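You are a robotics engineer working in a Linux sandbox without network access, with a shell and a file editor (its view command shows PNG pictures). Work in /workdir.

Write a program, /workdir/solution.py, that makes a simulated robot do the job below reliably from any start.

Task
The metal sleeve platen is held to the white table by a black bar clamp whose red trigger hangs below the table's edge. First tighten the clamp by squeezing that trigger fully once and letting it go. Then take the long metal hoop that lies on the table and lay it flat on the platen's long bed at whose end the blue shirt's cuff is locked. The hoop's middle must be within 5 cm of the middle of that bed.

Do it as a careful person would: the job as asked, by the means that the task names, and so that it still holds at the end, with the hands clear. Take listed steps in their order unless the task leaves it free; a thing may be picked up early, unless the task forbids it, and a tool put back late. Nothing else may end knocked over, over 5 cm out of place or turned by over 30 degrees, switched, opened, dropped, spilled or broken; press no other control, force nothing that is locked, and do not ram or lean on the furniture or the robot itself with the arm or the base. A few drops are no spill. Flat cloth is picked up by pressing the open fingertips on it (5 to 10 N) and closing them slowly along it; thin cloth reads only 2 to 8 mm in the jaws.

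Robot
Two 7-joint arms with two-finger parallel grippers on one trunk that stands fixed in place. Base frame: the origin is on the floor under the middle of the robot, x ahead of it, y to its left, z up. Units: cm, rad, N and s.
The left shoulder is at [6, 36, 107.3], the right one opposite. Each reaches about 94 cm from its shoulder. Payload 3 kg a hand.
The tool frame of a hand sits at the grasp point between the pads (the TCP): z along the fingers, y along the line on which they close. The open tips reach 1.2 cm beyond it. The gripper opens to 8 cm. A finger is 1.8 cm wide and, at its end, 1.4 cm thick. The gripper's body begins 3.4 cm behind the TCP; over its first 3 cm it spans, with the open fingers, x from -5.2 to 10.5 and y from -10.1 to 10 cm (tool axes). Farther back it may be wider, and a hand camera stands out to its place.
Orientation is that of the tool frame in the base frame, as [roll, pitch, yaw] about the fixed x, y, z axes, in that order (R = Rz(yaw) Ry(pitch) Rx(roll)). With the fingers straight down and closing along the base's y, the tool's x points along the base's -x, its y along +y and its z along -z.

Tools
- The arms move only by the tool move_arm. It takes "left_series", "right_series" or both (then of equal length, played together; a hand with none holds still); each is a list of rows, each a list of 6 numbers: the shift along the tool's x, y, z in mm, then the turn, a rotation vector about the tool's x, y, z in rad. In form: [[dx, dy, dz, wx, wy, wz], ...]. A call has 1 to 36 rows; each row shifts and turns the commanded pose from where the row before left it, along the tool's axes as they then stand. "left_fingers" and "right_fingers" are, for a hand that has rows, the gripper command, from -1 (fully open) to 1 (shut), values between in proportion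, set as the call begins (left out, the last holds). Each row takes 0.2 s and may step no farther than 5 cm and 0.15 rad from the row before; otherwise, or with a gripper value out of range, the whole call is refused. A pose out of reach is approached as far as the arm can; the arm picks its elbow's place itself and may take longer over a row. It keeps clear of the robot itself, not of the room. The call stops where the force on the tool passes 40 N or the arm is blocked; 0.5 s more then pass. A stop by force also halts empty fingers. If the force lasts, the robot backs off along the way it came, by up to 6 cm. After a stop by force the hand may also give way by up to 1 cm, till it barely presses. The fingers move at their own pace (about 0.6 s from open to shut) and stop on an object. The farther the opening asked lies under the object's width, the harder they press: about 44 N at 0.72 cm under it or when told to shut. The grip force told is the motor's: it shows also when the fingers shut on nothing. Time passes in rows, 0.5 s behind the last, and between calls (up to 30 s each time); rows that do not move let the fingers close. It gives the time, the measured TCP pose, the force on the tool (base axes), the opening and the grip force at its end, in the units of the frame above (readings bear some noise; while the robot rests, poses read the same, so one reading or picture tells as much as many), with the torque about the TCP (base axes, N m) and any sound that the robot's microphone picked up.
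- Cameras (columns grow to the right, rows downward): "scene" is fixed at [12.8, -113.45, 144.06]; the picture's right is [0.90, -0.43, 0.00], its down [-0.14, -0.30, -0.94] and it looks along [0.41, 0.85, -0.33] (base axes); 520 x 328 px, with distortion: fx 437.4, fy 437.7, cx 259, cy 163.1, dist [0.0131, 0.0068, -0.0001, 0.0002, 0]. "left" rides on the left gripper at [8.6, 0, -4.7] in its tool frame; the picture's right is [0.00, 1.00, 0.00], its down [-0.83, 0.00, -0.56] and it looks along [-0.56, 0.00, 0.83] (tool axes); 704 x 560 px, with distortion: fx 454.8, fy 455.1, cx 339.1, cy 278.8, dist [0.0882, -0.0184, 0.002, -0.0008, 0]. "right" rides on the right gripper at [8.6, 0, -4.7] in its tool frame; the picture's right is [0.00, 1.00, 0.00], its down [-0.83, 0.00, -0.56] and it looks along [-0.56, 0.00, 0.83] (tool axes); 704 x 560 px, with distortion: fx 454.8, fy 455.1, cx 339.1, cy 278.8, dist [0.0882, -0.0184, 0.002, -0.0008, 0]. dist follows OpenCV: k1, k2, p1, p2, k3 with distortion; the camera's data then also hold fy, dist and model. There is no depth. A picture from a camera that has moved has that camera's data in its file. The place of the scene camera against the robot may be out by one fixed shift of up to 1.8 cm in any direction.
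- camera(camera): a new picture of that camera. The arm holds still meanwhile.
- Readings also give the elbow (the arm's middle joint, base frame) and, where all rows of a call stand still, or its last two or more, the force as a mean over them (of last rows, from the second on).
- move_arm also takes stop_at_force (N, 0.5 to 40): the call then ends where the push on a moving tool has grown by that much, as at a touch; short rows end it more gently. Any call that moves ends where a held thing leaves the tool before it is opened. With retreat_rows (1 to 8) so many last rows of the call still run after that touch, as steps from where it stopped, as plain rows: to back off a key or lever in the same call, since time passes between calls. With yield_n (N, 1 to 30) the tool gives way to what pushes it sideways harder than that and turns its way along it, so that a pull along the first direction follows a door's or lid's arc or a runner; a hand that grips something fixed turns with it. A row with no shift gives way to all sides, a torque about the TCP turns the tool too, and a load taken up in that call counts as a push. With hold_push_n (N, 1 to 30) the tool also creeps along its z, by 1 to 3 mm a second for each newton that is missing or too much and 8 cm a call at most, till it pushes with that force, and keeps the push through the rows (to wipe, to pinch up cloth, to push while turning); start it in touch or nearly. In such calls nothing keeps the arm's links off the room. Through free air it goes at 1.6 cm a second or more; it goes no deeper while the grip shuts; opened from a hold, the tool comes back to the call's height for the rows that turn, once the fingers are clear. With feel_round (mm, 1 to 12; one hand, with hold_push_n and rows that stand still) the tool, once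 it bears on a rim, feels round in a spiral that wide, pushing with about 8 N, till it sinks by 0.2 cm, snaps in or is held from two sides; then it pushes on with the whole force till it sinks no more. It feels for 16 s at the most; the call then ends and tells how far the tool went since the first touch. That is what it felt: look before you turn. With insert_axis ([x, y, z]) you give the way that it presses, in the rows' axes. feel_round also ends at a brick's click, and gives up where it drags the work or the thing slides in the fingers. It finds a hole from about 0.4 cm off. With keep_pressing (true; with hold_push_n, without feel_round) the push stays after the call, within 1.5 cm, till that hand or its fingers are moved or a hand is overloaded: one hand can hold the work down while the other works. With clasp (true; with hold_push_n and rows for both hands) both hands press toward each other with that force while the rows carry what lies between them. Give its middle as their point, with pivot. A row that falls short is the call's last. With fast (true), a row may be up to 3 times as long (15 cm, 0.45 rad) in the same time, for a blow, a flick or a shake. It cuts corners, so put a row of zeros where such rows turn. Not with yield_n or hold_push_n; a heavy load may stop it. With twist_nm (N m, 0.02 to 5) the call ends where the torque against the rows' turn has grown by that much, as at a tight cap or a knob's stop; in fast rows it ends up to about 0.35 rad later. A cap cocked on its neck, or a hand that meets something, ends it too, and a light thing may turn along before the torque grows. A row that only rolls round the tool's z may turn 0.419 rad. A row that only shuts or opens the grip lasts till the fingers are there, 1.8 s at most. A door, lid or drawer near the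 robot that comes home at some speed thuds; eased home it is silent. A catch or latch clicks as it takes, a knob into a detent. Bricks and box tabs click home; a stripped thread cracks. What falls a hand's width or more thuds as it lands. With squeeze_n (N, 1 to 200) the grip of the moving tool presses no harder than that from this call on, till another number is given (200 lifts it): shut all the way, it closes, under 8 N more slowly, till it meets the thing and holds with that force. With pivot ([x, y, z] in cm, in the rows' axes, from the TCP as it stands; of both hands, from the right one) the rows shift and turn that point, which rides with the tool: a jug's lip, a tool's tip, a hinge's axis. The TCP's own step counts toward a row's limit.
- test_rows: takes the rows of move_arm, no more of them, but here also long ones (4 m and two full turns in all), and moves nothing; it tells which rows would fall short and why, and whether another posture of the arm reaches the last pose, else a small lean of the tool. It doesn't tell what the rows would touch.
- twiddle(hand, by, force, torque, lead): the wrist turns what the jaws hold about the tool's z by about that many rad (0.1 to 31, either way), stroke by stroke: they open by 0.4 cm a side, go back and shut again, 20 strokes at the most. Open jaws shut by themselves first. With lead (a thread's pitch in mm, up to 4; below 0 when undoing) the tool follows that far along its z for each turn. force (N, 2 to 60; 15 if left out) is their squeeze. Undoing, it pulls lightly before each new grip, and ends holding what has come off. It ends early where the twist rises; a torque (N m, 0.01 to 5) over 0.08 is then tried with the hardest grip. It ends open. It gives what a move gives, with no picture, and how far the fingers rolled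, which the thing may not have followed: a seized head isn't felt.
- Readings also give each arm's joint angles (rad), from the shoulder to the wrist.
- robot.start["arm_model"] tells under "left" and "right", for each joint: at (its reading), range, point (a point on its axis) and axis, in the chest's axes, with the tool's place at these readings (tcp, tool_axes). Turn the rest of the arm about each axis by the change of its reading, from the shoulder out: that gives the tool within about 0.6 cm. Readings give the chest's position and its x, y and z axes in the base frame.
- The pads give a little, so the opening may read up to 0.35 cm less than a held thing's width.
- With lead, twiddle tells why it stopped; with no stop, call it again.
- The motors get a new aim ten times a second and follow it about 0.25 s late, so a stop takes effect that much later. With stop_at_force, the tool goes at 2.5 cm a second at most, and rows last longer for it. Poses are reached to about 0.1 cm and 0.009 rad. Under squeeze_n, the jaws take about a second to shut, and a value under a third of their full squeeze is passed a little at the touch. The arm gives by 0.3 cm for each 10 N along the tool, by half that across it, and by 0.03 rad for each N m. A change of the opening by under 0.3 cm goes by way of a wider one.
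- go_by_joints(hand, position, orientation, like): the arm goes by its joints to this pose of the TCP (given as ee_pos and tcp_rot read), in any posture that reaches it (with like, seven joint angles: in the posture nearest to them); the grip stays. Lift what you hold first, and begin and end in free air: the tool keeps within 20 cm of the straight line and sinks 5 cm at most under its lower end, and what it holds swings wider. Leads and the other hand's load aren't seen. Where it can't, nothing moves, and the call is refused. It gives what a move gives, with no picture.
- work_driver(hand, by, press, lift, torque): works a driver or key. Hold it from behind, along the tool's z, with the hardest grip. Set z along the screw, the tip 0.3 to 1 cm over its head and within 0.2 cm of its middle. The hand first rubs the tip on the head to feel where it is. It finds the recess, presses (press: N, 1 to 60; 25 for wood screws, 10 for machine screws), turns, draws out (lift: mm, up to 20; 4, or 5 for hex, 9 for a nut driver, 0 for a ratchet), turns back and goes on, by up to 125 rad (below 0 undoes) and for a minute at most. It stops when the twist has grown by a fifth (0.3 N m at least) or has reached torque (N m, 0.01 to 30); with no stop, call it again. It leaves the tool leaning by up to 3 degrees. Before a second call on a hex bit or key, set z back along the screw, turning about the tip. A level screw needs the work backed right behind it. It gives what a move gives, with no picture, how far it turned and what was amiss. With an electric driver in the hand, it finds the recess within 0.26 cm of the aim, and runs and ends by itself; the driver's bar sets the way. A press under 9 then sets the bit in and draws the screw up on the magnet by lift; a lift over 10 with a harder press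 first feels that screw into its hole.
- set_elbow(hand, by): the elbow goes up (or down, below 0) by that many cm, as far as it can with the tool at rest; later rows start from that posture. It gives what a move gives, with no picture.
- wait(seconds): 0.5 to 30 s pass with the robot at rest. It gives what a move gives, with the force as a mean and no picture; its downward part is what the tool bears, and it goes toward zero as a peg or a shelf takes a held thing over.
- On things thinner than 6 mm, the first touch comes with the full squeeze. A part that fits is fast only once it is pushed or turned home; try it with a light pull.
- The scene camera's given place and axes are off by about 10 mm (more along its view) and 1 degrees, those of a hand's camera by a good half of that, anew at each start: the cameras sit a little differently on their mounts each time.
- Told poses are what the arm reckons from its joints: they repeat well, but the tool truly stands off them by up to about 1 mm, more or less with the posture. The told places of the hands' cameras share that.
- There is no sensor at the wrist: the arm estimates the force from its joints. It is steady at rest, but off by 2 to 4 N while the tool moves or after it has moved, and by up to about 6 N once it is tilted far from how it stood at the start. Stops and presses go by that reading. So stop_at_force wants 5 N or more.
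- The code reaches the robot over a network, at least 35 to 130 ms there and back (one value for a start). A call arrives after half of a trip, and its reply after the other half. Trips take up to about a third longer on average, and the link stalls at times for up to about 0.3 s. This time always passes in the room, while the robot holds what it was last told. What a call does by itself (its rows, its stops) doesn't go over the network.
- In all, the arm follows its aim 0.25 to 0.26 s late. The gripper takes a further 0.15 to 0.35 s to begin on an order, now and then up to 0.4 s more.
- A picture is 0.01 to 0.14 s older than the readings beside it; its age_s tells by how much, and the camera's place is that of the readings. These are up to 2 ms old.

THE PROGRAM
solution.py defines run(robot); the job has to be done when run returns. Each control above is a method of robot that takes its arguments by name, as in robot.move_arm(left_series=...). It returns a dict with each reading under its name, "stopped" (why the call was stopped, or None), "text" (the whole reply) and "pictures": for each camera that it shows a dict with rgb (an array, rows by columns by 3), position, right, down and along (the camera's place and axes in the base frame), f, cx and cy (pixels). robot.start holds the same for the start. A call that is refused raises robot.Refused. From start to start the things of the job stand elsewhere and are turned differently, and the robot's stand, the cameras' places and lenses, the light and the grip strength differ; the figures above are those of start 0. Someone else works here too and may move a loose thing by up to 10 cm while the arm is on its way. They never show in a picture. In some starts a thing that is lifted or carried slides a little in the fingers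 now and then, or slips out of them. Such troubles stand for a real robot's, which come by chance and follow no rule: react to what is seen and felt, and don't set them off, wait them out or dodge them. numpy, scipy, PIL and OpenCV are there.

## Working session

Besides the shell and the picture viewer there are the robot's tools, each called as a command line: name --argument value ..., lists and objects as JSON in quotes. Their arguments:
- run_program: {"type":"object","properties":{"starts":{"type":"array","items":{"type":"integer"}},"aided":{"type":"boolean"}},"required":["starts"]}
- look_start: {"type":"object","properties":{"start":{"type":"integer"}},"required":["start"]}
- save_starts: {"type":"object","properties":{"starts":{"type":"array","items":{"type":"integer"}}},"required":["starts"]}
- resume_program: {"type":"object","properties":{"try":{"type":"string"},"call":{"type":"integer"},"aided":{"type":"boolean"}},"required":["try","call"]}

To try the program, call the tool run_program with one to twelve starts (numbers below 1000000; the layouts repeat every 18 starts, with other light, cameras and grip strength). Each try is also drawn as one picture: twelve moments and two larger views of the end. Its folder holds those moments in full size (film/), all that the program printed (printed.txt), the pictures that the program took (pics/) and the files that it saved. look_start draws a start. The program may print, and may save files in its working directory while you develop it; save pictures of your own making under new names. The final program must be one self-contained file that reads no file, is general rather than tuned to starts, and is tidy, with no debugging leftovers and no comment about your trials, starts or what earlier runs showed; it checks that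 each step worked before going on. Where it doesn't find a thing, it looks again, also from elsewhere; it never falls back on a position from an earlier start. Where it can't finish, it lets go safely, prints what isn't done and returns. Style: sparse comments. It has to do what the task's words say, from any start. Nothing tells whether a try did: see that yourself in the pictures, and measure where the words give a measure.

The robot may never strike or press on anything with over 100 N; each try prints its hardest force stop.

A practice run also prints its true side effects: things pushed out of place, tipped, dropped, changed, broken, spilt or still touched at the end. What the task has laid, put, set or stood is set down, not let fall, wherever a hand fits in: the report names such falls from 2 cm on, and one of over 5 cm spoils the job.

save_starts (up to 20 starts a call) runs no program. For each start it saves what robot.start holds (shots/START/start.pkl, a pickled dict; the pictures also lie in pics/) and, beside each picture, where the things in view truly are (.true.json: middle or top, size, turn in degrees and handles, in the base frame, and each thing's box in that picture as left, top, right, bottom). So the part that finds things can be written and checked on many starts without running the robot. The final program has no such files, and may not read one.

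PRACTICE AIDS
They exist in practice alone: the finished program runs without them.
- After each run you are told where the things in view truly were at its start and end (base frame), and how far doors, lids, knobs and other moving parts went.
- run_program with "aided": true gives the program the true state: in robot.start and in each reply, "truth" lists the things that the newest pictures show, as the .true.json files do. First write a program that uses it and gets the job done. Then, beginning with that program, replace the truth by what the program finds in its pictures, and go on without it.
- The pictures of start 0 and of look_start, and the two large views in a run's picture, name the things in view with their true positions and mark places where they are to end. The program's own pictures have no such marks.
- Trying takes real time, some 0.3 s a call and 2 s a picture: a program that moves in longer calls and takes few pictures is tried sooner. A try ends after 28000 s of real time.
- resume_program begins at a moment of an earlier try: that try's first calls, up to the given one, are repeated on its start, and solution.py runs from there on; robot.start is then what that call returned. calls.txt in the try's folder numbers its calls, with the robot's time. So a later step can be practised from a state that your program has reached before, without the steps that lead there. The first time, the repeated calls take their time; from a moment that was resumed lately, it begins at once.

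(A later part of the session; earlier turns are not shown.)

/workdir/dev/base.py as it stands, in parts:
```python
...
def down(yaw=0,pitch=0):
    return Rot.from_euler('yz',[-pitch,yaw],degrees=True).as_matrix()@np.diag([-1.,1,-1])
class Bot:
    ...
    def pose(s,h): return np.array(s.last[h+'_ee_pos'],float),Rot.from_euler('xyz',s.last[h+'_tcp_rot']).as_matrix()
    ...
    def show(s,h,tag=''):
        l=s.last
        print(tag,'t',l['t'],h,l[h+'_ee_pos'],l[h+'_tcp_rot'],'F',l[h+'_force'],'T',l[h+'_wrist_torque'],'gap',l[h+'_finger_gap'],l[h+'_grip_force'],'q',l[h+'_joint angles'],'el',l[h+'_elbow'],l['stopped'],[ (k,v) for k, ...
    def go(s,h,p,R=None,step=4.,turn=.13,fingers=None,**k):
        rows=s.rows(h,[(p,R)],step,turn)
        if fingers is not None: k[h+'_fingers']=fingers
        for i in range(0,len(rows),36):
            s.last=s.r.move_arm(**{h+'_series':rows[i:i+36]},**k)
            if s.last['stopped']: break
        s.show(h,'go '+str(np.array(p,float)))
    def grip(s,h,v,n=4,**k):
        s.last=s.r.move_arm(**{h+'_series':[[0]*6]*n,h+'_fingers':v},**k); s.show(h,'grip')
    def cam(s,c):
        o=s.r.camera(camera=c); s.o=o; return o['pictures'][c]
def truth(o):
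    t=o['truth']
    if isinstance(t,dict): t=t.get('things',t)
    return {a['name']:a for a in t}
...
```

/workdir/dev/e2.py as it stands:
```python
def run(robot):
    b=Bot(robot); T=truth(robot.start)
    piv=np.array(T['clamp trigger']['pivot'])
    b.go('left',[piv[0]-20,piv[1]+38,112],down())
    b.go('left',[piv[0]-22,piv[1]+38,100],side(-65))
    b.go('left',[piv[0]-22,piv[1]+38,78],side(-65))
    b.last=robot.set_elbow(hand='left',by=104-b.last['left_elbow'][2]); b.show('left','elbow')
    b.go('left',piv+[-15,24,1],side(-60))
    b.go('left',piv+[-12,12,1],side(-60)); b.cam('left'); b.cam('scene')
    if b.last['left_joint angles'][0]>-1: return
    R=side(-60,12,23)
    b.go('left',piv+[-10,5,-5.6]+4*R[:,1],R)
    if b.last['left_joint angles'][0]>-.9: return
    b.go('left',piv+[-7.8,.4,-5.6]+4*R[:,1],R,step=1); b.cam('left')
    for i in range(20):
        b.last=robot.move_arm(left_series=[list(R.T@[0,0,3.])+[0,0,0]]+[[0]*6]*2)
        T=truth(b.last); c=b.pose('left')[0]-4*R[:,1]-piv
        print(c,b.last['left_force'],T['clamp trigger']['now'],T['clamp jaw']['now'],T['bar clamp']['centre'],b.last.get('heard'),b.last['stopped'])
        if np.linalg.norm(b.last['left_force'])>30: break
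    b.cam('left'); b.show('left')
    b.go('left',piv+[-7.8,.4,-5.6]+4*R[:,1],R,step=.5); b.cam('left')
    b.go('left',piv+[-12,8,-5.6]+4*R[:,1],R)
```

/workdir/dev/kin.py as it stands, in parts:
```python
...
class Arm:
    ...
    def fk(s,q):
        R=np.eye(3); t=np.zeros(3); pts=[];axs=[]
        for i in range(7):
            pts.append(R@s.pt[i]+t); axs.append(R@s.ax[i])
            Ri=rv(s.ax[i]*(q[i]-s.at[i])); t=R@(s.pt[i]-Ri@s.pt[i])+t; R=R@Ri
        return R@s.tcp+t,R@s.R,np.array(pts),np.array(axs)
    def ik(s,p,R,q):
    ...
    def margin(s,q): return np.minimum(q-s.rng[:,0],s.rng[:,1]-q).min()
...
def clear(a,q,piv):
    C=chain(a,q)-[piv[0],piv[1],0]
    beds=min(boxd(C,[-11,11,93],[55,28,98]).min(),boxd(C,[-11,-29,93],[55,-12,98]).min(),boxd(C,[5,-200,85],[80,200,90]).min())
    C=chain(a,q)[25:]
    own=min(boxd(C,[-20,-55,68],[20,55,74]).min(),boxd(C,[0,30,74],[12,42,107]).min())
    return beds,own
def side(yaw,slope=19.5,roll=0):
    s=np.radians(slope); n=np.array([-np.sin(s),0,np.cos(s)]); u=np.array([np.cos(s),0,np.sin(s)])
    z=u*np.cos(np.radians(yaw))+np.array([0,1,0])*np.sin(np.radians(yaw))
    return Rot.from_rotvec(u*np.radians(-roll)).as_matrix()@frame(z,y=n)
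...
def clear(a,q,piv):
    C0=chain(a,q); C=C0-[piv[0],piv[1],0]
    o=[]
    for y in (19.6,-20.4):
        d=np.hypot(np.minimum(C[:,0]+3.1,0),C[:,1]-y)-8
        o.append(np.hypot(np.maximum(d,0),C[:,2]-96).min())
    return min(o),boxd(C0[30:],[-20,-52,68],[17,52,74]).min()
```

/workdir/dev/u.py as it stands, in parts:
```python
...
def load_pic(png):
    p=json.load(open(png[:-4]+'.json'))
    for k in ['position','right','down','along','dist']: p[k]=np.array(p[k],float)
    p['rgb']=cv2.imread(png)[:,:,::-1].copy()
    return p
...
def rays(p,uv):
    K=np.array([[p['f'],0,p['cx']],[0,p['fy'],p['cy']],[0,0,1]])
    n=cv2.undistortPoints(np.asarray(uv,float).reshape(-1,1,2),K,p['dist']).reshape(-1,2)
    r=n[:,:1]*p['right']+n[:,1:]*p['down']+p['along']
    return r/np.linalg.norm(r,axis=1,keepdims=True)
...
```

run_program --starts '[2]' --aided true

```text
start 2: the program ran to its end; ended at 13 s after 8 calls; force stops 0; side effects: none; picture: runs/004_start2/film.png
truly, at the start (base frame, cm): clamp trigger middle [43.7, 24.6, 69.1], turned to -0.0 degrees (shut 0.0, open 24.0); sleeve hoop middle [94.0, -28.0, 90.6], turned -149.0 degrees; first sleeve bed top [69.3, 4.2, 96.8], turned 0.0 degrees; bar clamp middle [57.2, 24.6, 79.1], turned 0.0 degrees; sleeve platen middle [72.3, 24.1, 94.1], turned 0.0 degrees; clamp release button middle [49.3, 22.4, 80.6], slid to -0.0 (shut 0.0, open 0.6); clamp jaw middle [50.9, 24.6, 77.4], slid to 0.05 (shut 0.0, open -10.5)
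truly, at the end (base frame, cm): clamp trigger middle [43.7, 24.6, 69.1], turned to -0.0 degrees (shut 0.0, open 24.0); sleeve hoop middle [94.0, -28.0, 90.6], turned -149.0 degrees; first sleeve bed top [69.3, 4.2, 96.8], turned 0.0 degrees; clamp jaw middle [50.9, 24.6, 77.4], slid to 0.05 (shut 0.0, open -10.5); clamp release button middle [49.3, 22.4, 80.6], slid to -0.0 (shut 0.0, open 0.6)
truly, parts that move: clamp trigger turns from 0 (shut) to 24 (open) degrees: -0 at the start, -0 to -0 on the way, -0 at the end; clamp release button slides from 0 (shut) to 6 (open) mm: -0 at the start, -0 to -0 on the way, -0 at the end; clamp jaw slides from 0 (shut) to -105 (open) mm: 0.5 at the start, 0.5 to 0.5 on the way, 0.5 at the end
go [ 28.4  62.6 112. ] t 3.0 left [28.33, 62.62, 112.04] [-3.138, 0.002, 3.14] F [1.6, -1.9, 1.0] T [0.14, 0.02, 0.25] gap 8.02 0.1 q [-0.278, -0.764, -0.49, 2.55, -0.34, 1.309, -0.555] el [-11.1, 35.22, 135.09] None []
go [ 26.4  62.6 100. ] t 8.4 left [26.42, 62.59, 100.0] [1.423, -0.307, 0.468] F [1.9, -0.4, 2.3] T [0.23, -0.6, 0.04] gap 8.02 0.1 q [0.346, -1.621, -1.782, 2.337, -0.045, 1.606, -3.564] el [-20.9, 54.21, 103.99] None []
go [26.4 62.6 78. ] t 9.8 left [26.32, 62.66, 89.18] [1.426, -0.293, 0.457] F [3.1, -0.9, 1.0] T [0.13, -0.65, 0.01] gap 8.02 0.0 q [0.394, -1.721, -1.97, 2.213, -0.241, 1.646, -3.648] el [-19.52, 54.8, 99.41] None []
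elbow t 10.7 left [26.32, 62.67, 89.2] [1.428, -0.293, 0.457] F [3.0, -1.0, 0.8] T [0.09, -0.71, -0.02] gap 8.02 0.0 q [0.394, -1.721, -1.969, 2.213, -0.241, 1.644, -3.648] el [-19.49, 54.9, 99.39] None []
go [33.4 48.6 71.8] t 11.5 left [26.6, 62.03, 88.65] [1.431, -0.285, 0.455] F [2.5, -0.4, 0.4] T [-0.16, -0.55, 0.09] gap 8.02 0.1 q [0.393, -1.721, -1.983, 2.227, -0.255, 1.628, -3.648] el [-19.49, 54.79, 99.3] None []
go [36.4 36.6 71.8] t 12.3 left [27.33, 60.05, 87.58] [1.435, -0.265, 0.464] F [0.6, 0.5, 1.1] T [0.09, -0.54, 0.05] gap 8.02 0.1 q [0.377, -1.719, -2.025, 2.279, -0.283, 1.574, -3.646] el [-19.8, 54.21, 99.01] None []
```

```bash
cd /workdir/dev; cat > a.py <<'E'
from kin import *
np.set_printoptions(precision=2,suppress=True,linewidth=200)
a=Arm('left')
like=np.array([-1.25,1.3,.55,2.4,1.25,.95,1.15])
hand=np.array([[x,y,z] for x in(-5.2,10.5) for y in (-10,10) for z in (-3.4,-10)]+[[0,5,1.2],[0,-5,1.2]])
def hclear(q,piv):
    P,R,_,_=a.fk(q); C=P+hand@R.T-[piv[0],piv[1],0]
    d=np.hypot(np.minimum(C[:,0]+3.1,0),C[:,1]-19.6)-8
    return np.hypot(np.maximum(d,0),C[:,2]-96).min()
for piv in [(48.4,24.6,70.8),(58.4,19.6,70.8),(53.4,29.6,70.8)]:
    piv=np.array(piv); q=like; Q=[]
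    for p,R in [(piv+[-12,12,1],side(-60)),(piv+[-22,38,7],side(-60)),(piv+[-22,38,42],side(-60,0,-30))]:
        q=a.ik(p,R,q); Q.append(q)
        print(piv,q,round(a.margin(q),2),np.array(clear(a,q,piv)),'elb',a.fk(q)[2][3].round(),'wr',a.fk(q)[2][4].round())
    Q.append(a.at)
    for i in range(3):
        L=np.linspace(Q[i],Q[i+1],9)
        print('  ',np.min([clear(a,q,piv)+(hclear(q,piv),) for q in L],0),[a.fk(q)[0].round().tolist() for q in L[::2]])
E
python a.py
```

```text
[48.4 24.6 70.8] [-1.39  1.16  0.42  2.39  0.93  1.22  1.22] 0.57 [21.28  9.97] elb [ 15.  67. 113.] wr [26. 56. 77.]
[48.4 24.6 70.8] [-1.61  0.97  0.22  2.01  0.61  1.78  1.52] 0.56 [34.07 19.93] elb [  6.  67. 119.] wr [14. 81. 83.]
[48.4 24.6 70.8] [-1.65 -0.27  0.25  2.35  0.76  1.96  1.95] 0.13 [34.07 46.97] elb [  8.  36. 140.] wr [ 13.  73. 128.]
   [21.28  9.97 11.84] [[36.0, 37.0, 72.0], [36.0, 44.0, 72.0], [34.0, 51.0, 74.0], [31.0, 57.0, 75.0], [26.0, 63.0, 78.0]]
   [32.17 19.93 20.98] [[26.0, 63.0, 78.0], [26.0, 67.0, 87.0], [26.0, 68.0, 97.0], [26.0, 66.0, 106.0], [26.0, 63.0, 113.0]]
   [27.52 46.97 16.05] [[26.0, 63.0, 113.0], [34.0, 60.0, 113.0], [42.0, 55.0, 114.0], [51.0, 47.0, 117.0], [58.0, 34.0, 121.0]]
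[58.4 19.6 70.8] [-1.25  1.27  0.59  2.26  1.11  1.1   1.26] 0.46 [22.57 19.01] elb [ 20.  65. 110.] wr [36. 51. 77.]
[58.4 19.6 70.8] [-1.56  0.99  0.39  2.09  0.74  1.59  1.58] 0.5 [34.26 20.58] elb [  9.  67. 118.] wr [24. 75. 83.]
[58.4 19.6 70.8] [-1.69 -0.36  0.53  2.41  1.01  1.87  2.06] 0.02 [34.48 47.32] elb [ 11.  32. 139.] wr [ 23.  67. 127.]
   [22.57 18.53 11.47] [[46.0, 32.0, 72.0], [46.0, 39.0, 73.0], [44.0, 46.0, 74.0], [41.0, 52.0, 76.0], [36.0, 58.0, 78.0]]
   [32.5  20.58 21.17] [[36.0, 58.0, 78.0], [37.0, 62.0, 88.0], [37.0, 64.0, 98.0], [36.0, 62.0, 107.0], [36.0, 58.0, 113.0]]
   [28.74 47.32 17.11] [[36.0, 58.0, 113.0], [41.0, 53.0, 113.0], [46.0, 49.0, 115.0], [52.0, 43.0, 117.0], [58.0, 34.0, 121.0]]
[53.4 29.6 70.8] [-1.38  1.17  0.46  2.24  0.92  1.27  1.36] 0.56 [21.75 15.9 ] elb [ 16.  67. 113.] wr [30. 60. 77.]
[53.4 29.6 70.8] [-1.61  1.06  0.3   1.81  0.65  1.82  1.66] 0.42 [34.26 26.2 ] elb [  7.  68. 116.] wr [18. 85. 82.]
[53.4 29.6 70.8] [-1.68 -0.09  0.37  2.17  0.81  1.89  2.03] 0.05 [34.48 49.82] elb [  8.  41. 139.] wr [ 18.  77. 128.]
   [21.75 15.9  11.65] [[41.0, 42.0, 72.0], [41.0, 49.0, 73.0], [39.0, 56.0, 74.0], [36.0, 62.0, 76.0], [31.0, 68.0, 78.0]]
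   [31.74 26.2  20.63] [[31.0, 68.0, 78.0], [31.0, 71.0, 88.0], [31.0, 72.0, 97.0], [31.0, 71.0, 106.0], [31.0, 68.0, 113.0]]
   [26.39 49.82 14.67] [[31.0, 68.0, 113.0], [39.0, 62.0, 112.0], [46.0, 55.0, 114.0], [53.0, 46.0, 117.0], [58.0, 34.0, 121.0]]
```

```bash
cd /workdir; python - <<'E'
s=open('dev/base.py').read()
s=s.replace("    def grip(","""    def joints(s,h,p,R,like):
        s.last=s.r.go_by_joints(hand=h,position=[float(v) for v in p],orientation=[float(v) for v in Rot.from_matrix(R).as_euler('xyz')],like=list(like)); s.show(h,'joints')
    def grip(""")
open('dev/base.py','w').write(s)
s=open('dev/e2.py').read()
a=s.index("    b.go('left',[piv[0]-20"); e=s.index("; b.cam('left'); b.cam('scene')")
s=s[:a]+"""    b.joints('left',piv+[-20,38,42],side(-50,0,-30),[-1.5,-.27,.3,2.35,.8,1.9,1.7])
    b.joints('left',piv+[-20,36,7],side(-60),[-1.55,1.05,.35,2,.7,1.7,1.5])
    b.joints('left',piv+[-12,12,1],side(-60),[-1.38,1.25,.55,2.35,1,1.1,1.27])"""+s[e:]
open('dev/e2.py','w').write(s)
E
cat dev/base.py dev/e2.py > solution.py
```

```text
(no output)
```

run_program --starts '[2]' --aided true

```text
start 2: the program ran to its end; ended at 29 s after 23 calls; force stops 0; side effects: none; picture: runs/005_start2/film.png
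truly, at the start (base frame, cm): clamp trigger middle [43.7, 24.6, 69.1], turned to -0.0 degrees (shut 0.0, open 24.0); sleeve hoop middle [94.0, -28.0, 90.6], turned -149.0 degrees; first sleeve bed top [69.3, 4.2, 96.8], turned 0.0 degrees; bar clamp middle [57.2, 24.6, 79.1], turned 0.0 degrees; sleeve platen middle [72.3, 24.1, 94.1], turned 0.0 degrees; clamp release button middle [49.3, 22.4, 80.6], slid to -0.0 (shut 0.0, open 0.6); clamp jaw middle [50.9, 24.6, 77.4], slid to 0.05 (shut 0.0, open -10.5)
truly, at the end (base frame, cm): clamp trigger middle [43.6, 24.7, 69.1], turned to -0.0 degrees (shut 0.0, open 24.0); sleeve hoop middle [94.0, -28.0, 90.6], turned -149.0 degrees; first sleeve bed top [69.3, 4.2, 96.8], turned 0.0 degrees; clamp jaw middle [50.9, 24.6, 77.4], slid to 0.05 (shut 0.0, open -10.5); clamp release button middle [49.3, 22.4, 80.6], slid to -0.0 (shut 0.0, open 0.6); bar clamp middle [57.2, 24.6, 79.1], turned 0.0 degrees
truly, parts that move: clamp trigger turns from 0 (shut) to 24 (open) degrees: -0 at the start, -0 to 7.3 on the way, -0 at the end; clamp release button slides from 0 (shut) to 6 (open) mm: -0 at the start, -0 to -0 on the way, -0 at the end; clamp jaw slides from 0 (shut) to -105 (open) mm: 0.5 at the start, 0.5 to 0.6 on the way, 0.5 at the end
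t [28.41, 62.61, 112.8] [1.986, -0.33, 0.63] F [3.0, -1.4, 0.3] T [0.03, -0.29, -0.01] gap 8.02 0.1 q [-1.763, -0.337, 0.337, 2.44, 0.939, 1.909, 1.948] el [9.3, 33.52, 139.69] None []
joints t 6.7 left [28.44, 60.54, 77.73] [1.396, -0.295, 0.55] F [4.5, 0.1, 0.4] T [0.1, -0.59, -0.19] gap 8.02 0.1 q [-1.644, 0.967, 0.29, 2.072, 0.618, 1.703, 1.538] el [6.1, 66.61, 118.79] None []
joints t 8.3 left [36.42, 36.57, 71.78] [1.393, -0.297, 0.552] F [2.8, 1.5, 2.2] T [0.28, -0.4, -0.31] gap 8.02 0.0 q [-1.426, 1.175, 0.436, 2.389, 0.904, 1.192, 1.237] el [14.11, 67.19, 112.6] None []
go [37.63 31.16 68.8 ] t 10.0 left [37.51, 31.21, 68.79] [1.117, 0.016, 0.478] F [3.7, 2.0, 1.1] T [0.23, -0.77, -0.23] gap 8.02 0.0 q [-1.314, 1.485, 0.394, 2.162, 0.866, 1.407, 1.489] el [17.18, 66.3, 102.41] None []
go [39.83 26.56 68.8 ] t 11.8 left [39.91, 26.55, 68.8] [1.126, 0.007, 0.48] F [2.0, 2.1, 0.2] T [0.02, -0.67, -0.04] gap 8.02 0.1 q [-1.272, 1.552, 0.468, 2.166, 0.92, 1.302, 1.454] el [18.9, 65.2, 100.5] None []
[-7.7   0.38 -5.31] [1.8, 1.2, -0.4] -0.0 0.05 [57.2, 24.6, 79.1] None None
[-7.71  0.37 -5.05] [2.3, 1.3, -1.2] -0.0 0.05 [57.2, 24.6, 79.1] None None
[-7.73  0.35 -4.77] [2.2, 0.7, 0.5] -0.0 0.05 [57.2, 24.6, 79.1] None None
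[-7.71  0.38 -4.46] [2.3, 0.4, 0.5] -0.0 0.05 [57.2, 24.6, 79.1] None None
[-7.79  0.31 -4.25] [2.5, -1.3, -7.0] 0.7 0.05 [57.2, 24.6, 79.1] None None
[-7.77  0.36 -4.13] [1.7, -3.4, -10.7] 1.3 0.05 [57.2, 24.6, 79.1] None None
[-7.82  0.37 -3.97] [1.3, -4.4, -16.9] 2.1 0.05 [57.2, 24.6, 79.1] None None
[-7.88  0.36 -3.77] [-0.7, -7.1, -21.1] 3.4 0.05 [57.2, 24.6, 79.1] None None
[-7.97  0.37 -3.56] [-0.6, -8.1, -23.8] 4.7 0.05 [57.2, 24.6, 79.1] None None
[-8.02  0.39 -3.36] [-3.3, -7.7, -26.9] 6.2 0.05 [57.2, 24.6, 79.1] None None
[-8.06  0.4  -3.16] [-5.9, -8.1, -28.8] 7.3 0.06 [57.2, 24.6, 79.1] None None
 t 25.4 left [39.57, 26.56, 71.24] [1.157, 0.014, 0.468] F [-5.9, -8.1, -28.8] T [0.57, -0.59, -0.47] gap 8.02 0.4 q [-1.285, 1.464, 0.489, 2.262, 0.955, 1.265, 1.454] el [18.8, 65.81, 103.4] None []
go [39.83 26.56 68.8 ] t 27.1 left [40.25, 26.47, 69.71] [1.091, 0.005, 0.49] F [4.0, 0.7, 1.4] T [0.11, -0.88, -0.22] gap 8.02 0.0 q [-1.272, 1.553, 0.475, 2.168, 0.927, 1.332, 1.447] el [19.01, 65.2, 100.5] None []
go [35.63 34.16 68.8 ] t 28.5 left [35.62, 34.18, 68.81] [1.118, 0.014, 0.475] F [3.3, -0.5, 1.1] T [0.09, -0.78, -0.18] gap 8.02 0.0 q [-1.351, 1.447, 0.349, 2.159, 0.813, 1.463, 1.511] el [15.79, 66.9, 103.51] None []
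```

```bash
cd /workdir; head -8 runs/005_start2/calls.txt; cat > dev/e3.py <<'E'
def run(robot):
    b=Bot(robot); b.last=robot.wait(seconds=.5)
    piv=np.array([48.4,24.6,70.8])
    R=side(-60,12,23)
    c0=np.array([-8.9,.4,-5.6])
    b.go('left',piv+[-10,5,-5.9]+4*R[:,1],R)
    b.go('left',piv+c0+4*R[:,1],R,step=1); b.cam('left')
    for i in range(30):
        c1=Rot.from_euler('y',1.6,degrees=True).apply(c0)
        b.last=robot.move_arm(left_series=[list(R.T@(c1-c0)*10)+[0,0,0]]+[[0]*6]*2); c0=c1
        T=truth(b.last); c=b.pose('left')[0]-4*R[:,1]-piv
        print(c,b.last['left_force'],T['clamp trigger']['now'],T['clamp jaw']['now'],T['clamp trigger']['pivot'],b.last.get('heard'),b.last['stopped'])
        if b.last['stopped']: break
    b.cam('left'); b.show('left')
    b.go('left',piv+[-8.9,.4,-6.5]+4*R[:,1],R,step=.5); b.cam('left')
    b.go('left',piv+[-12,8,-5.6]+4*R[:,1],R)
E
cat dev/base.py dev/e3.py > solution.py
```

```text
1 3.8 s go_by_joints
2 6.7 s go_by_joints
3 8.3 s go_by_joints
4 8.5 s camera
5 8.6 s camera
6 10.0 s move_arm
7 11.8 s move_arm
8 12.0 s camera
```

resume_program --try "005_start2" --call 4 --aided true

```text
start 2: the program ran to its end; ended at 39 s after 26 calls; force stops 1, the hardest at 40 N; side effects: none; picture: runs/006_start2/film.png
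truly, at the start (base frame, cm): clamp trigger middle [43.7, 24.6, 69.1], turned to -0.0 degrees (shut 0.0, open 24.0); sleeve hoop middle [94.0, -28.0, 90.6], turned -149.0 degrees; first sleeve bed top [69.3, 4.2, 96.8], turned 0.0 degrees; bar clamp middle [57.2, 24.6, 79.1], turned 0.0 degrees; sleeve platen middle [72.3, 24.1, 94.1], turned 0.0 degrees; clamp release button middle [49.3, 22.4, 80.6], slid to -0.0 (shut 0.0, open 0.6); clamp jaw middle [50.9, 24.6, 77.4], slid to 0.05 (shut 0.0, open -10.5)
truly, at the end (base frame, cm): clamp trigger middle [43.6, 24.7, 69.1], turned to -0.0 degrees (shut 0.0, open 24.0); sleeve hoop middle [94.0, -28.0, 90.6], turned -149.0 degrees; first sleeve bed top [69.3, 4.2, 96.8], turned 0.0 degrees; clamp jaw middle [50.9, 24.7, 77.4], slid to 0.06 (shut 0.0, open -10.5); clamp release button middle [49.3, 22.4, 80.6], slid to -0.0 (shut 0.0, open 0.6); bar clamp middle [57.2, 24.6, 79.1], turned 0.0 degrees
truly, parts that move: clamp trigger turns from 0 (shut) to 24 (open) degrees: -0 at the start, -0 to 16.3 on the way, -0 at the end; clamp release button slides from 0 (shut) to 6 (open) mm: -0 at the start, -0 to -0 on the way, -0 at the end; clamp jaw slides from 0 (shut) to -105 (open) mm: 0.5 at the start, 0.5 to 0.6 on the way, 0.6 at the end
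F [2.6, 2.2, 0.5] T [0.24, -0.63, -0.14] gap 8.02 0.0 q [-1.279, 1.548, 0.447, 2.182, 0.913, 1.316, 1.442] el [18.5, 65.4, 100.6] None []
[-8.99  0.45 -5.36] [2.9, 1.4, -0.5] -0.0 0.05 [48.4, 24.6, 70.8] None None
[-9.17  0.44 -5.09] [3.1, 1.1, 0.0] -0.0 0.05 [48.4, 24.6, 70.8] None None
[-9.27  0.46 -4.88] [5.4, 0.6, -2.5] 0.1 0.05 [48.4, 24.6, 70.8] None None
[-9.38  0.46 -4.69] [7.8, -0.3, -6.4] 0.9 0.05 [48.4, 24.6, 70.8] None None
[-9.46  0.43 -4.51] [9.9, -1.9, -9.8] 1.8 0.05 [48.4, 24.6, 70.8] None None
[-9.51  0.45 -4.35] [10.3, -3.4, -13.0] 2.6 0.05 [48.4, 24.6, 70.8] None None
[-9.63  0.45 -4.1 ] [12.1, -3.9, -15.5] 4.0 0.05 [48.4, 24.6, 70.8] None None
[-9.71  0.46 -3.9 ] [12.1, -4.8, -17.0] 5.1 0.05 [48.4, 24.6, 70.8] None None
[-9.77  0.45 -3.67] [13.2, -3.6, -17.3] 6.3 0.05 [48.4, 24.6, 70.8] None None
[-9.87  0.48 -3.44] [13.3, -3.5, -19.7] 7.6 0.05 [48.4, 24.6, 70.8] None None
[-9.91  0.45 -3.22] [14.2, -3.7, -21.4] 8.8 0.06 [48.4, 24.6, 70.8] None None
[-9.99  0.5  -2.96] [14.1, -4.2, -23.1] 10.2 0.06 [48.4, 24.6, 70.8] None None
[-10.05   0.48  -2.76] [14.8, -4.7, -24.2] 11.2 0.06 [48.4, 24.7, 70.8] None None
[-10.1    0.5   -2.49] [15.1, -5.5, -26.3] 12.7 0.06 [48.4, 24.7, 70.8] None None
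[-10.14   0.48  -2.3 ] [15.5, -5.9, -27.3] 13.9 0.06 [48.4, 24.7, 70.8] None None
[-10.19   0.52  -2.01] [15.2, -6.9, -29.7] 15.3 0.06 [48.4, 24.7, 70.8] click None
[-10.19   0.53  -1.81] [16.2, -7.5, -32.3] 16.3 0.06 [48.4, 24.7, 70.8] None None
[-10.14   0.48  -2.09] [8.4, -5.0, -18.1] 14.6 0.06 [48.4, 24.7, 70.8] None stopped in row 3 (left hand): the force on the tool passed its limit at 40 N (the readings are from after the stop); the commanded pose is now the measured one
 t 34.4 left [37.49, 26.64, 72.31] [1.164, -0.002, 0.497] F [8.4, -5.0, -18.1] T [0.22, -0.8, -0.16] gap 8.02 0.5 q [-1.323, 1.426, 0.466, 2.337, 0.955, 1.255, 1.395] el [17.5, 66.41, 104.6] stopped in row 3 (left hand): the force on the tool passed its limit at 40 N (the readings are from after the stop); the commanded pose is now the measured one []
go [38.73 26.56 67.9 ] t 37.1 left [38.63, 26.56, 68.42] [1.112, 0.017, 0.473] F [3.5, -0.1, 0.4] T [0.0, -0.75, -0.04] gap 8.02 0.0 q [-1.265, 1.559, 0.438, 2.162, 0.908, 1.333, 1.445] el [18.9, 65.2, 100.2] None []
go [35.63 34.16 68.8 ] t 38.5 left [35.62, 34.18, 68.73] [1.114, 0.012, 0.478] F [4.5, 0.9, 0.4] T [0.17, -0.92, -0.17] gap 8.02 0.1 q [-1.351, 1.452, 0.347, 2.152, 0.813, 1.47, 1.508] el [15.81, 66.91, 103.31] None []
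```

```bash
cd /workdir; cat > dev/e4.py <<'E'
Bot.show=lambda s,h,tag='': print(tag,s.last['stopped']) if s.last['stopped'] else None
def run(robot):
    b=Bot(robot); T=truth(robot.start)
    piv=np.array(T['clamp trigger']['pivot']); bed=np.array(T['first sleeve bed']['top']); hc=np.array(T['sleeve hoop']['centre'])
    b.go('left',[42,25,132],down()); b.cam('left')
    b.go('left',[piv[0]-10,piv[1]+19.6,122],down(-10)); b.cam('left')
    b.go('left',[piv[0]-8,piv[1]+38,120],down(-50)); b.cam('left')
    b.joints('left',piv+[-20,38,42],side(-50,0,-30),[-1.5,-.27,.3,2.35,.8,1.9,1.7])
    b.joints('left',piv+[-20,36,7],side(-60),[-1.55,1.05,.35,2,.7,1.7,1.5])
    b.joints('left',piv+[-15,14,1],side(-55),[-1.38,1.25,.55,2.35,1,1.1,1.27]); b.cam('left')
    b.go('left',piv+[-12,9,0],side(-70,5)); b.cam('left')
    b.go('left',piv+[-12,6,-2],side(-70,38)); b.cam('left')
    b.grip('left',1,8); gl=b.last['left_grip_force']
    for p,R in [([52,-30,135],down()),([58,-52,128],down(35)),([58,-10,126],down(-40)),([bed[0]-27,bed[1],124],down()),([bed[0]-18,bed[1]-18,122],down(45)),([hc[0]-14,hc[1],108],down(0,10))]:
        b.go('right',p,R); b.cam('right')
    b.grip('right',1,8); b.cam('right'); print('grip',gl,b.last['right_grip_force'],b.last['right_finger_gap'])
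E
cat dev/base.py dev/e4.py > solution.py
```

```text
(no output)
```

run_program --starts '[0,3,4,7,9,11,12,15]' --aided true

```text
start 0: the program ran to its end; ended at 39 s after 29 calls; force stops 0; side effects: none; picture: runs/007_start0/film.png
truly, at the start (base frame, cm): clamp trigger middle [53.7, 29.6, 69.1], turned to -0.0 degrees (shut 0.0, open 24.0); sleeve hoop middle [92.1, -23.4, 90.6], turned 28.0 degrees; first sleeve bed top [79.3, 9.2, 96.8], turned 0.0 degrees; bar clamp middle [67.2, 29.6, 79.1], turned 0.0 degrees; sleeve platen middle [82.3, 29.1, 94.1], turned 0.0 degrees; clamp release button middle [59.3, 27.4, 80.6], slid to -0.0 (shut 0.0, open 0.6); clamp jaw middle [60.9, 29.6, 77.4], slid to 0.05 (shut 0.0, open -10.5)
truly, at the end (base frame, cm): clamp trigger middle [53.7, 29.6, 69.1], turned to -0.0 degrees (shut 0.0, open 24.0); sleeve hoop middle [92.1, -23.4, 90.6], turned 28.0 degrees; first sleeve bed top [79.3, 9.2, 96.8], turned 0.0 degrees; clamp jaw middle [60.9, 29.6, 77.4], slid to 0.05 (shut 0.0, open -10.5); clamp release button middle [59.3, 27.4, 80.6], slid to -0.0 (shut 0.0, open 0.6); bar clamp middle [67.2, 29.6, 79.1], turned 0.0 degrees; lint roller middle [78.0, -60.0, 92.6], turned 8.0 degrees; sleeve platen middle [82.3, 29.1, 94.1], turned 0.0 degrees
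truly, parts that move: clamp trigger turns from 0 (shut) to 24 (open) degrees: -0 at the start, -0 to -0 on the way, -0 at the end; clamp release button slides from 0 (shut) to 6 (open) mm: -0 at the start, -0 to -0 on the way, -0 at the end; clamp jaw slides from 0 (shut) to -105 (open) mm: 0.5 at the start, 0.5 to 0.5 on the way, 0.5 at the end
grip 34.3 34.6 0.0

start 3: the program ran to its end; ended at 35 s after 29 calls; force stops 0; side effects: none; picture: runs/007_start3/film.png
truly, at the start (base frame, cm): clamp trigger middle [53.7, 24.6, 69.1], turned to -0.0 degrees (shut 0.0, open 24.0); sleeve hoop middle [85.5, -30.4, 90.6], turned -12.0 degrees; first sleeve bed top [79.3, 4.2, 96.8], turned 0.0 degrees; bar clamp middle [67.2, 24.6, 79.1], turned 0.0 degrees; sleeve platen middle [82.3, 24.1, 94.1], turned 0.0 degrees; clamp release button middle [59.3, 22.4, 80.6], slid to -0.0 (shut 0.0, open 0.6)
truly, at the end (base frame, cm): clamp trigger middle [53.7, 24.6, 69.1], turned to -0.0 degrees (shut 0.0, open 24.0); sleeve hoop middle [85.5, -30.4, 90.6], turned -12.0 degrees; first sleeve bed top [79.3, 4.2, 96.8], turned 0.0 degrees; clamp jaw middle [60.9, 24.6, 77.4], slid to 0.05 (shut 0.0, open -10.5); bar clamp middle [67.2, 24.6, 79.1], turned 0.0 degrees; lint roller middle [78.0, -65.0, 92.6], turned 8.0 degrees; sleeve platen middle [82.3, 24.1, 94.1], turned 0.0 degrees
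truly, parts that move: clamp trigger turns from 0 (shut) to 24 (open) degrees: -0 at the start, -0 to -0 on the way, -0 at the end; clamp release button slides from 0 (shut) to 6 (open) mm: -0 at the start, -0 to -0 on the way, -0 at the end; clamp jaw slides from 0 (shut) to -105 (open) mm: 0.5 at the start, 0.5 to 0.5 on the way, 0.5 at the end
grip 17.8 20.4 0.0

start 4: the program ran to its end; ended at 37 s after 29 calls; force stops 0; side effects: none; picture: runs/007_start4/film.png
truly, at the start (base frame, cm): clamp trigger middle [48.7, 24.6, 69.1], turned to -0.0 degrees (shut 0.0, open 24.0); sleeve hoop middle [87.5, -35.4, 90.6], turned 165.0 degrees; first sleeve bed top [74.3, 4.2, 96.8], turned 0.0 degrees; bar clamp middle [62.2, 24.6, 79.1], turned 0.0 degrees; sleeve platen middle [77.3, 24.1, 94.1], turned 0.0 degrees; clamp release button middle [54.3, 22.4, 80.6], slid to -0.0 (shut 0.0, open 0.6); clamp jaw middle [55.9, 24.6, 77.4], slid to 0.05 (shut 0.0, open -10.5)
truly, at the end (base frame, cm): clamp trigger middle [48.7, 24.6, 69.1], turned to -0.0 degrees (shut 0.0, open 24.0); sleeve hoop middle [87.5, -35.4, 90.6], turned 165.0 degrees; first sleeve bed top [74.3, 4.2, 96.8], turned 0.0 degrees; clamp jaw middle [55.9, 24.6, 77.4], slid to 0.05 (shut 0.0, open -10.5); clamp release button middle [54.3, 22.4, 80.6], slid to -0.0 (shut 0.0, open 0.6); bar clamp middle [62.2, 24.6, 79.1], turned 0.0 degrees; lint roller middle [73.0, -65.0, 92.6], turned 8.0 degrees; sleeve platen middle [77.3, 24.1, 94.1], turned 0.0 degrees
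truly, parts that move: clamp trigger turns from 0 (shut) to 24 (open) degrees: -0 at the start, -0 to -0 on the way, -0 at the end; clamp release button slides from 0 (shut) to 6 (open) mm: -0 at the start, -0 to -0 on the way, -0 at the end; clamp jaw slides from 0 (shut) to -105 (open) mm: 0.5 at the start, 0.5 to 0.5 on the way, 0.5 at the end
grip 25.6 25.3 0.0

start 7: the program ran to its end; ended at 39 s after 29 calls; force stops 0; side effects: none; picture: runs/007_start7/film.png
truly, at the start (base frame, cm): clamp trigger middle [43.7, 24.6, 69.1], turned to -0.0 degrees (shut 0.0, open 24.0); sleeve hoop middle [81.0, -34.3, 90.6], turned -149.0 degrees; first sleeve bed top [69.3, 4.2, 96.8], turned 0.0 degrees; bar clamp middle [57.2, 24.6, 79.1], turned 0.0 degrees; sleeve platen middle [72.3, 24.1, 94.1], turned 0.0 degrees
truly, at the end (base frame, cm): clamp trigger middle [43.7, 24.6, 69.1], turned to -0.0 degrees (shut 0.0, open 24.0); sleeve hoop middle [81.0, -34.3, 90.6], turned -149.0 degrees; first sleeve bed top [69.3, 4.2, 96.8], turned 0.0 degrees; clamp jaw middle [50.9, 24.6, 77.4], slid to 0.05 (shut 0.0, open -10.5); clamp release button middle [49.3, 22.4, 80.6], slid to -0.0 (shut 0.0, open 0.6); bar clamp middle [57.2, 24.6, 79.1], turned 0.0 degrees; lint roller middle [68.0, -65.0, 92.6], turned 8.0 degrees; sleeve platen middle [72.3, 24.1, 94.1], turned 0.0 degrees
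truly, parts that move: clamp trigger turns from 0 (shut) to 24 (open) degrees: -0 at the start, -0 to -0 on the way, -0 at the end; clamp jaw slides from 0 (shut) to -105 (open) mm: 0.5 at the start, 0.5 to 0.5 on the way, 0.5 at the end; clamp release button slides from 0 (shut) to 6 (open) mm: -0 at the start, -0 to -0 on the way, -0 at the end
grip 24.7 24.0 0.0

start 9: the program ran to its end; ended at 39 s after 29 calls; force stops 0; side effects: none; picture: runs/007_start9/film.png
truly, at the start (base frame, cm): clamp trigger middle [48.7, 24.6, 69.1], turned to -0.0 degrees (shut 0.0, open 24.0); sleeve hoop middle [83.7, -24.1, 90.6], turned 11.0 degrees; first sleeve bed top [74.3, 4.2, 96.8], turned 0.0 degrees; bar clamp middle [62.2, 24.6, 79.1], turned 0.0 degrees; sleeve platen middle [77.3, 24.1, 94.1], turned 0.0 degrees
truly, at the end (base frame, cm): clamp trigger middle [48.7, 24.6, 69.1], turned to -0.0 degrees (shut 0.0, open 24.0); sleeve hoop middle [83.7, -24.1, 90.6], turned 11.0 degrees; first sleeve bed top [74.3, 4.2, 96.8], turned 0.0 degrees; clamp jaw middle [55.9, 24.6, 77.4], slid to 0.05 (shut 0.0, open -10.5); bar clamp middle [62.2, 24.6, 79.1], turned 0.0 degrees; lint roller middle [73.0, -65.0, 92.6], turned 8.0 degrees; sleeve platen middle [77.3, 24.1, 94.1], turned 0.0 degrees
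truly, parts that move: clamp trigger turns from 0 (shut) to 24 (open) degrees: -0 at the start, -0 to -0 on the way, -0 at the end; clamp jaw slides from 0 (shut) to -105 (open) mm: 0.5 at the start, 0.5 to 0.5 on the way, 0.5 at the end; clamp release button slides from 0 (shut) to 6 (open) mm: -0 at the start, -0 to -0 on the way, -0 at the end
grip 32.6 29.2 0.0

start 11: the program ran to its end; ended at 38 s after 29 calls; force stops 0; side effects: none; picture: runs/007_start11/film.png
truly, at the start (base frame, cm): clamp trigger middle [53.7, 19.6, 69.1], turned to -0.0 degrees (shut 0.0, open 24.0); sleeve hoop middle [90.8, -41.1, 90.6], turned 28.0 degrees; first sleeve bed top [79.3, -0.8, 96.8], turned 0.0 degrees; bar clamp middle [67.2, 19.6, 79.1], turned 0.0 degrees; sleeve platen middle [82.3, 19.1, 94.1], turned 0.0 degrees; clamp release button middle [59.3, 17.4, 80.6], slid to -0.0 (shut 0.0, open 0.6); clamp jaw middle [60.9, 19.6, 77.4], slid to 0.05 (shut 0.0, open -10.5)
truly, at the end (base frame, cm): clamp trigger middle [53.7, 19.6, 69.1], turned to -0.0 degrees (shut 0.0, open 24.0); sleeve hoop middle [90.8, -41.1, 90.6], turned 28.0 degrees; first sleeve bed top [79.3, -0.8, 96.8], turned 0.0 degrees; clamp jaw middle [60.9, 19.6, 77.4], slid to 0.05 (shut 0.0, open -10.5); clamp release button middle [59.3, 17.4, 80.6], slid to -0.0 (shut 0.0, open 0.6); lint roller middle [78.0, -70.0, 92.6], turned 8.0 degrees; bar clamp middle [67.2, 19.6, 79.1], turned 0.0 degrees; sleeve platen middle [82.3, 19.1, 94.1], turned 0.0 degrees
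truly, parts that move: clamp trigger turns from 0 (shut) to 24 (open) degrees: -0 at the start, -0 to -0 on the way, -0 at the end; clamp release button slides from 0 (shut) to 6 (open) mm: -0 at the start, -0 to -0 on the way, -0 at the end; clamp jaw slides from 0 (shut) to -105 (open) mm: 0.5 at the start, 0.5 to 0.5 on the way, 0.5 at the end
grip 28.6 28.1 0.0

start 12: the program ran to its end; ended at 37 s after 29 calls; force stops 0; side effects: none; picture: runs/007_start12/film.png
truly, at the start (base frame, cm): clamp trigger middle [53.7, 29.6, 69.1], turned to -0.0 degrees (shut 0.0, open 24.0); sleeve hoop middle [88.0, -17.6, 90.6], turned -175.0 degrees; first sleeve bed top [79.3, 9.2, 96.8], turned 0.0 degrees; bar clamp middle [67.2, 29.6, 79.1], turned 0.0 degrees; sleeve platen middle [82.3, 29.1, 94.1], turned 0.0 degrees
truly, at the end (base frame, cm): clamp trigger middle [53.7, 29.6, 69.1], turned to -0.0 degrees (shut 0.0, open 24.0); sleeve hoop middle [88.0, -17.6, 90.6], turned -175.0 degrees; first sleeve bed top [79.3, 9.2, 96.8], turned 0.0 degrees; clamp jaw middle [60.9, 29.6, 77.4], slid to 0.05 (shut 0.0, open -10.5); bar clamp middle [67.2, 29.6, 79.1], turned 0.0 degrees; sleeve platen middle [82.3, 29.1, 94.1], turned 0.0 degrees
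truly, parts that move: clamp trigger turns from 0 (shut) to 24 (open) degrees: -0 at the start, -0 to -0 on the way, -0 at the end; clamp jaw slides from 0 (shut) to -105 (open) mm: 0.5 at the start, 0.5 to 0.5 on the way, 0.5 at the end; clamp release button slides from 0 (shut) to 6 (open) mm: -0 at the start, -0 to -0 on the way, -0 at the end
grip 28.8 27.9 0.0

start 15: the program ran to its end; ended at 37 s after 29 calls; force stops 0; side effects: none; picture: runs/007_start15/film.png
truly, at the start (base frame, cm): clamp trigger middle [53.7, 19.6, 69.1], turned to -0.0 degrees (shut 0.0, open 24.0); sleeve hoop middle [84.6, -28.5, 90.6], turned 179.0 degrees; first sleeve bed top [79.3, -0.8, 96.8], turned 0.0 degrees; bar clamp middle [67.2, 19.6, 79.1], turned 0.0 degrees; sleeve platen middle [82.3, 19.1, 94.1], turned 0.0 degrees
truly, at the end (base frame, cm): clamp trigger middle [53.7, 19.6, 69.1], turned to -0.0 degrees (shut 0.0, open 24.0); sleeve hoop middle [84.6, -28.5, 90.6], turned 179.0 degrees; first sleeve bed top [79.3, -0.8, 96.8], turned 0.0 degrees; clamp jaw middle [60.9, 19.6, 77.4], slid to 0.05 (shut 0.0, open -10.5); clamp release button middle [59.3, 17.4, 80.6], slid to -0.0 (shut 0.0, open 0.6); bar clamp middle [67.2, 19.6, 79.1], turned 0.0 degrees; sleeve platen middle [82.3, 19.1, 94.1], turned 0.0 degrees
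truly, parts that move: clamp trigger turns from 0 (shut) to 24 (open) degrees: -0 at the start, -0 to -0 on the way, -0 at the end; clamp jaw slides from 0 (shut) to -105 (open) mm: 0.5 at the start, 0.5 to 0.5 on the way, 0.5 at the end; clamp release button slides from 0 (shut) to 6 (open) mm: -0 at the start, -0 to -0 on the way, -0 at the end
grip 16.1 16.3 0.0
```

```bash
cd /workdir/dev; cat > cal.py <<'E'
from u import *
import sys,itertools
from scipy.optimize import least_squares
np.set_printoptions(precision=2,suppress=True,linewidth=200)
def axes(p): return np.c_[p['right'],p['down'],p['along']]
def fix(p,c):
    A=axes(p); q=dict(p); q['position']=p['position']+A@c[:3]; A=A@cv2.Rodrigues(np.array(c[3:6]))[0]
    q['right'],q['down'],q['along']=A.T; return q
def calib(fs):
    P=[load_pic(f) for f in fs]; S=cv2.SIFT_create(3000,contrastThreshold=.012,enable_precise_upscale=True); K=[]
    m=np.full((560,704),255,np.uint8); m[400:,:200]=0; m[400:,480:]=0
    for p in P: K.append(S.detectAndCompute((255*(cv2.cvtColor(p['rgb'],cv2.COLOR_RGB2GRAY)/255.)**.7).astype(np.uint8),m))
    I=[];J=[];A=[];B=[]
    for i,j in itertools.combinations(range(len(P)),2):
        for a,b in cv2.BFMatcher().knnMatch(K[i][1],K[j][1],k=2):
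            if a.distance<.72*b.distance:
                I.append(i);J.append(j);A.append(rays(P[i],K[i][0][a.queryIdx].pt)[0]@axes(P[i]));B.append(rays(P[j],K[j][0][a.trainIdx].pt)[0]@axes(P[j]))
    A=np.array(A);B=np.array(B);AX=np.array([axes(p) for p in P]);PO=np.array([p['position'] for p in P])
    def res(c):
        R=AX@cv2.Rodrigues(c[3:])[0]; O=PO+AX@c[:3]
        a=np.einsum('nij,nj->ni',R[I],A); b=np.einsum('nij,nj->ni',R[J],B); t=O[J]-O[I]
        return 455*np.sum(np.cross(a,b)*t,1)/np.sqrt((np.cross(a,t)**2).sum(1)+(np.cross(b,t)**2).sum(1))
    c=np.zeros(6)
    for s in (8,3,1,.4):
        k=np.abs(res(c))<s*5
        r=least_squares(lambda c:res(c)[k],c,loss='cauchy',f_scale=s,x_scale=[1,1,1,.02,.02,.02]); c=r.x
    sd=np.sqrt(np.diag(np.linalg.inv(r.jac.T@r.jac)))*.4
    print(k.sum(),len(k),np.median(np.abs(r.fun)).round(2),c*[1,1,1,57.3,57.3,57.3],sd*[1,1,1,57.3,57.3,57.3])
    return c
if __name__=='__main__':
    C={}
    for d in sorted(glob.glob('../runs/007_*')):
        for h in('left','right'):
            fs=sorted(glob.glob(f'{d}/pics/*_{h}.png'))
            if h=='right': fs=fs[:-1]
            print(d,h,end=' '); C[d,h]=calib(fs)
    pickle.dump(C,open('cal.pkl','wb'))
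E
time python cal.py
```

```text
../runs/007_start0 left 407 936 0.34 [-1.4   0.01 -0.62 -0.07  0.7   0.15] [0.03 0.04 0.13 0.03 0.02 0.04]
../runs/007_start0 right 137 564 0.42 [-0.15 -3.34  3.82 -0.52  0.21  0.79] [0.04 0.48 0.63 0.09 0.03 0.06]
../runs/007_start11 left 237 637 0.31 [-0.13  1.22 -1.51  0.91  0.27 -0.59] [0.06 0.02 0.12 0.04 0.03 0.06]
../runs/007_start11 right 283 688 0.26 [-0.75  0.02 -1.08 -0.65 -0.25  0.46] [0.05 0.26 0.31 0.06 0.03 0.04]
../runs/007_start12 left 410 956 0.13 [ 0.56 -0.04  1.07  0.46 -0.33 -0.59] [0.05 0.03 0.08 0.03 0.02 0.03]
../runs/007_start12 right 132 528 0.6 [-1.12 -2.03  2.47  0.17  0.48  0.1 ] [0.02 0.18 0.15 0.09 0.03 0.07]
../runs/007_start15 left 440 860 0.2 [ 0.21 -0.16 -0.81 -1.03 -0.5   0.25] [0.04 0.03 0.09 0.03 0.02 0.04]
../runs/007_start15 right 174 660 0.52 [-0.24 -0.06  0.02 -0.61  0.07 -0.36] [0.06 0.13 0.17 0.06 0.06 0.07]
../runs/007_start3 left 401 938 0.24 [-0.21 -0.22 -0.06 -0.35  0.18  0.36] [0.1  0.04 0.12 0.03 0.04 0.03]
../runs/007_start3 right 124 604 0.59 [-0.41  1.51 -3.36  0.05 -0.58 -0.29] [0.05 0.23 0.28 0.07 0.04 0.07]
../runs/007_start4 left 324 869 0.25 [-0.12 -0.1  -0.43 -0.04  0.27  0.41] [0.06 0.03 0.1  0.03 0.03 0.04]
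../runs/007_start4 right 227 692 0.29 [ 0.03 -1.32  1.63 -0.29 -0.03  0.34] [0.01 0.16 0.23 0.04 0.03 0.05]
../runs/007_start7 left 246 604 0.17 [-0.91 -0.19 -0.27 -0.31 -0.31 -0.73] [0.07 0.06 0.17 0.04 0.03 0.05]
../runs/007_start7 right 74 524 0.55 [-0.86  0.77 -0.62 -0.3   0.64  0.02] [0.04 0.63 0.67 0.2  0.06 0.09]
../runs/007_start9 left 290 859 0.39 [-0.46  1.19 -3.01  0.02  0.08 -0.2 ] [0.01 0.02 0.09 0.04 0.02 0.05]
../runs/007_start9 right 163 689 0.4 [-0.14 -1.49  1.11 -0.31  0.32  0.11] [0.03 0.23 0.26 0.07 0.04 0.07]
real	0m12.100s
user	0m16.945s
sys	0m0.557s
```

```bash
cd /workdir/dev; cat > a.py <<'E'
from u import *
ims=[]
for r in (4,11,15):
    fs=sorted(glob.glob(f'../runs/007_start{r}/pics/*_right.png'))
    im=cv2.imread(fs[-2])[400:560]; im=(255*(im/255.)**.6).astype(np.uint8)
    im=cv2.resize(im,None,fx=2,fy=2,interpolation=cv2.INTER_CUBIC); ims.append(im)
    if r==4: ims.append(cv2.resize((255*(cv2.imread(fs[-1])[400:560]/255.)**.6).astype(np.uint8),None,fx=2,fy=2,interpolation=cv2.INTER_CUBIC))
cv2.imwrite('o.png',np.vstack(ims))
E
python a.py
```

```text
(no output)
```

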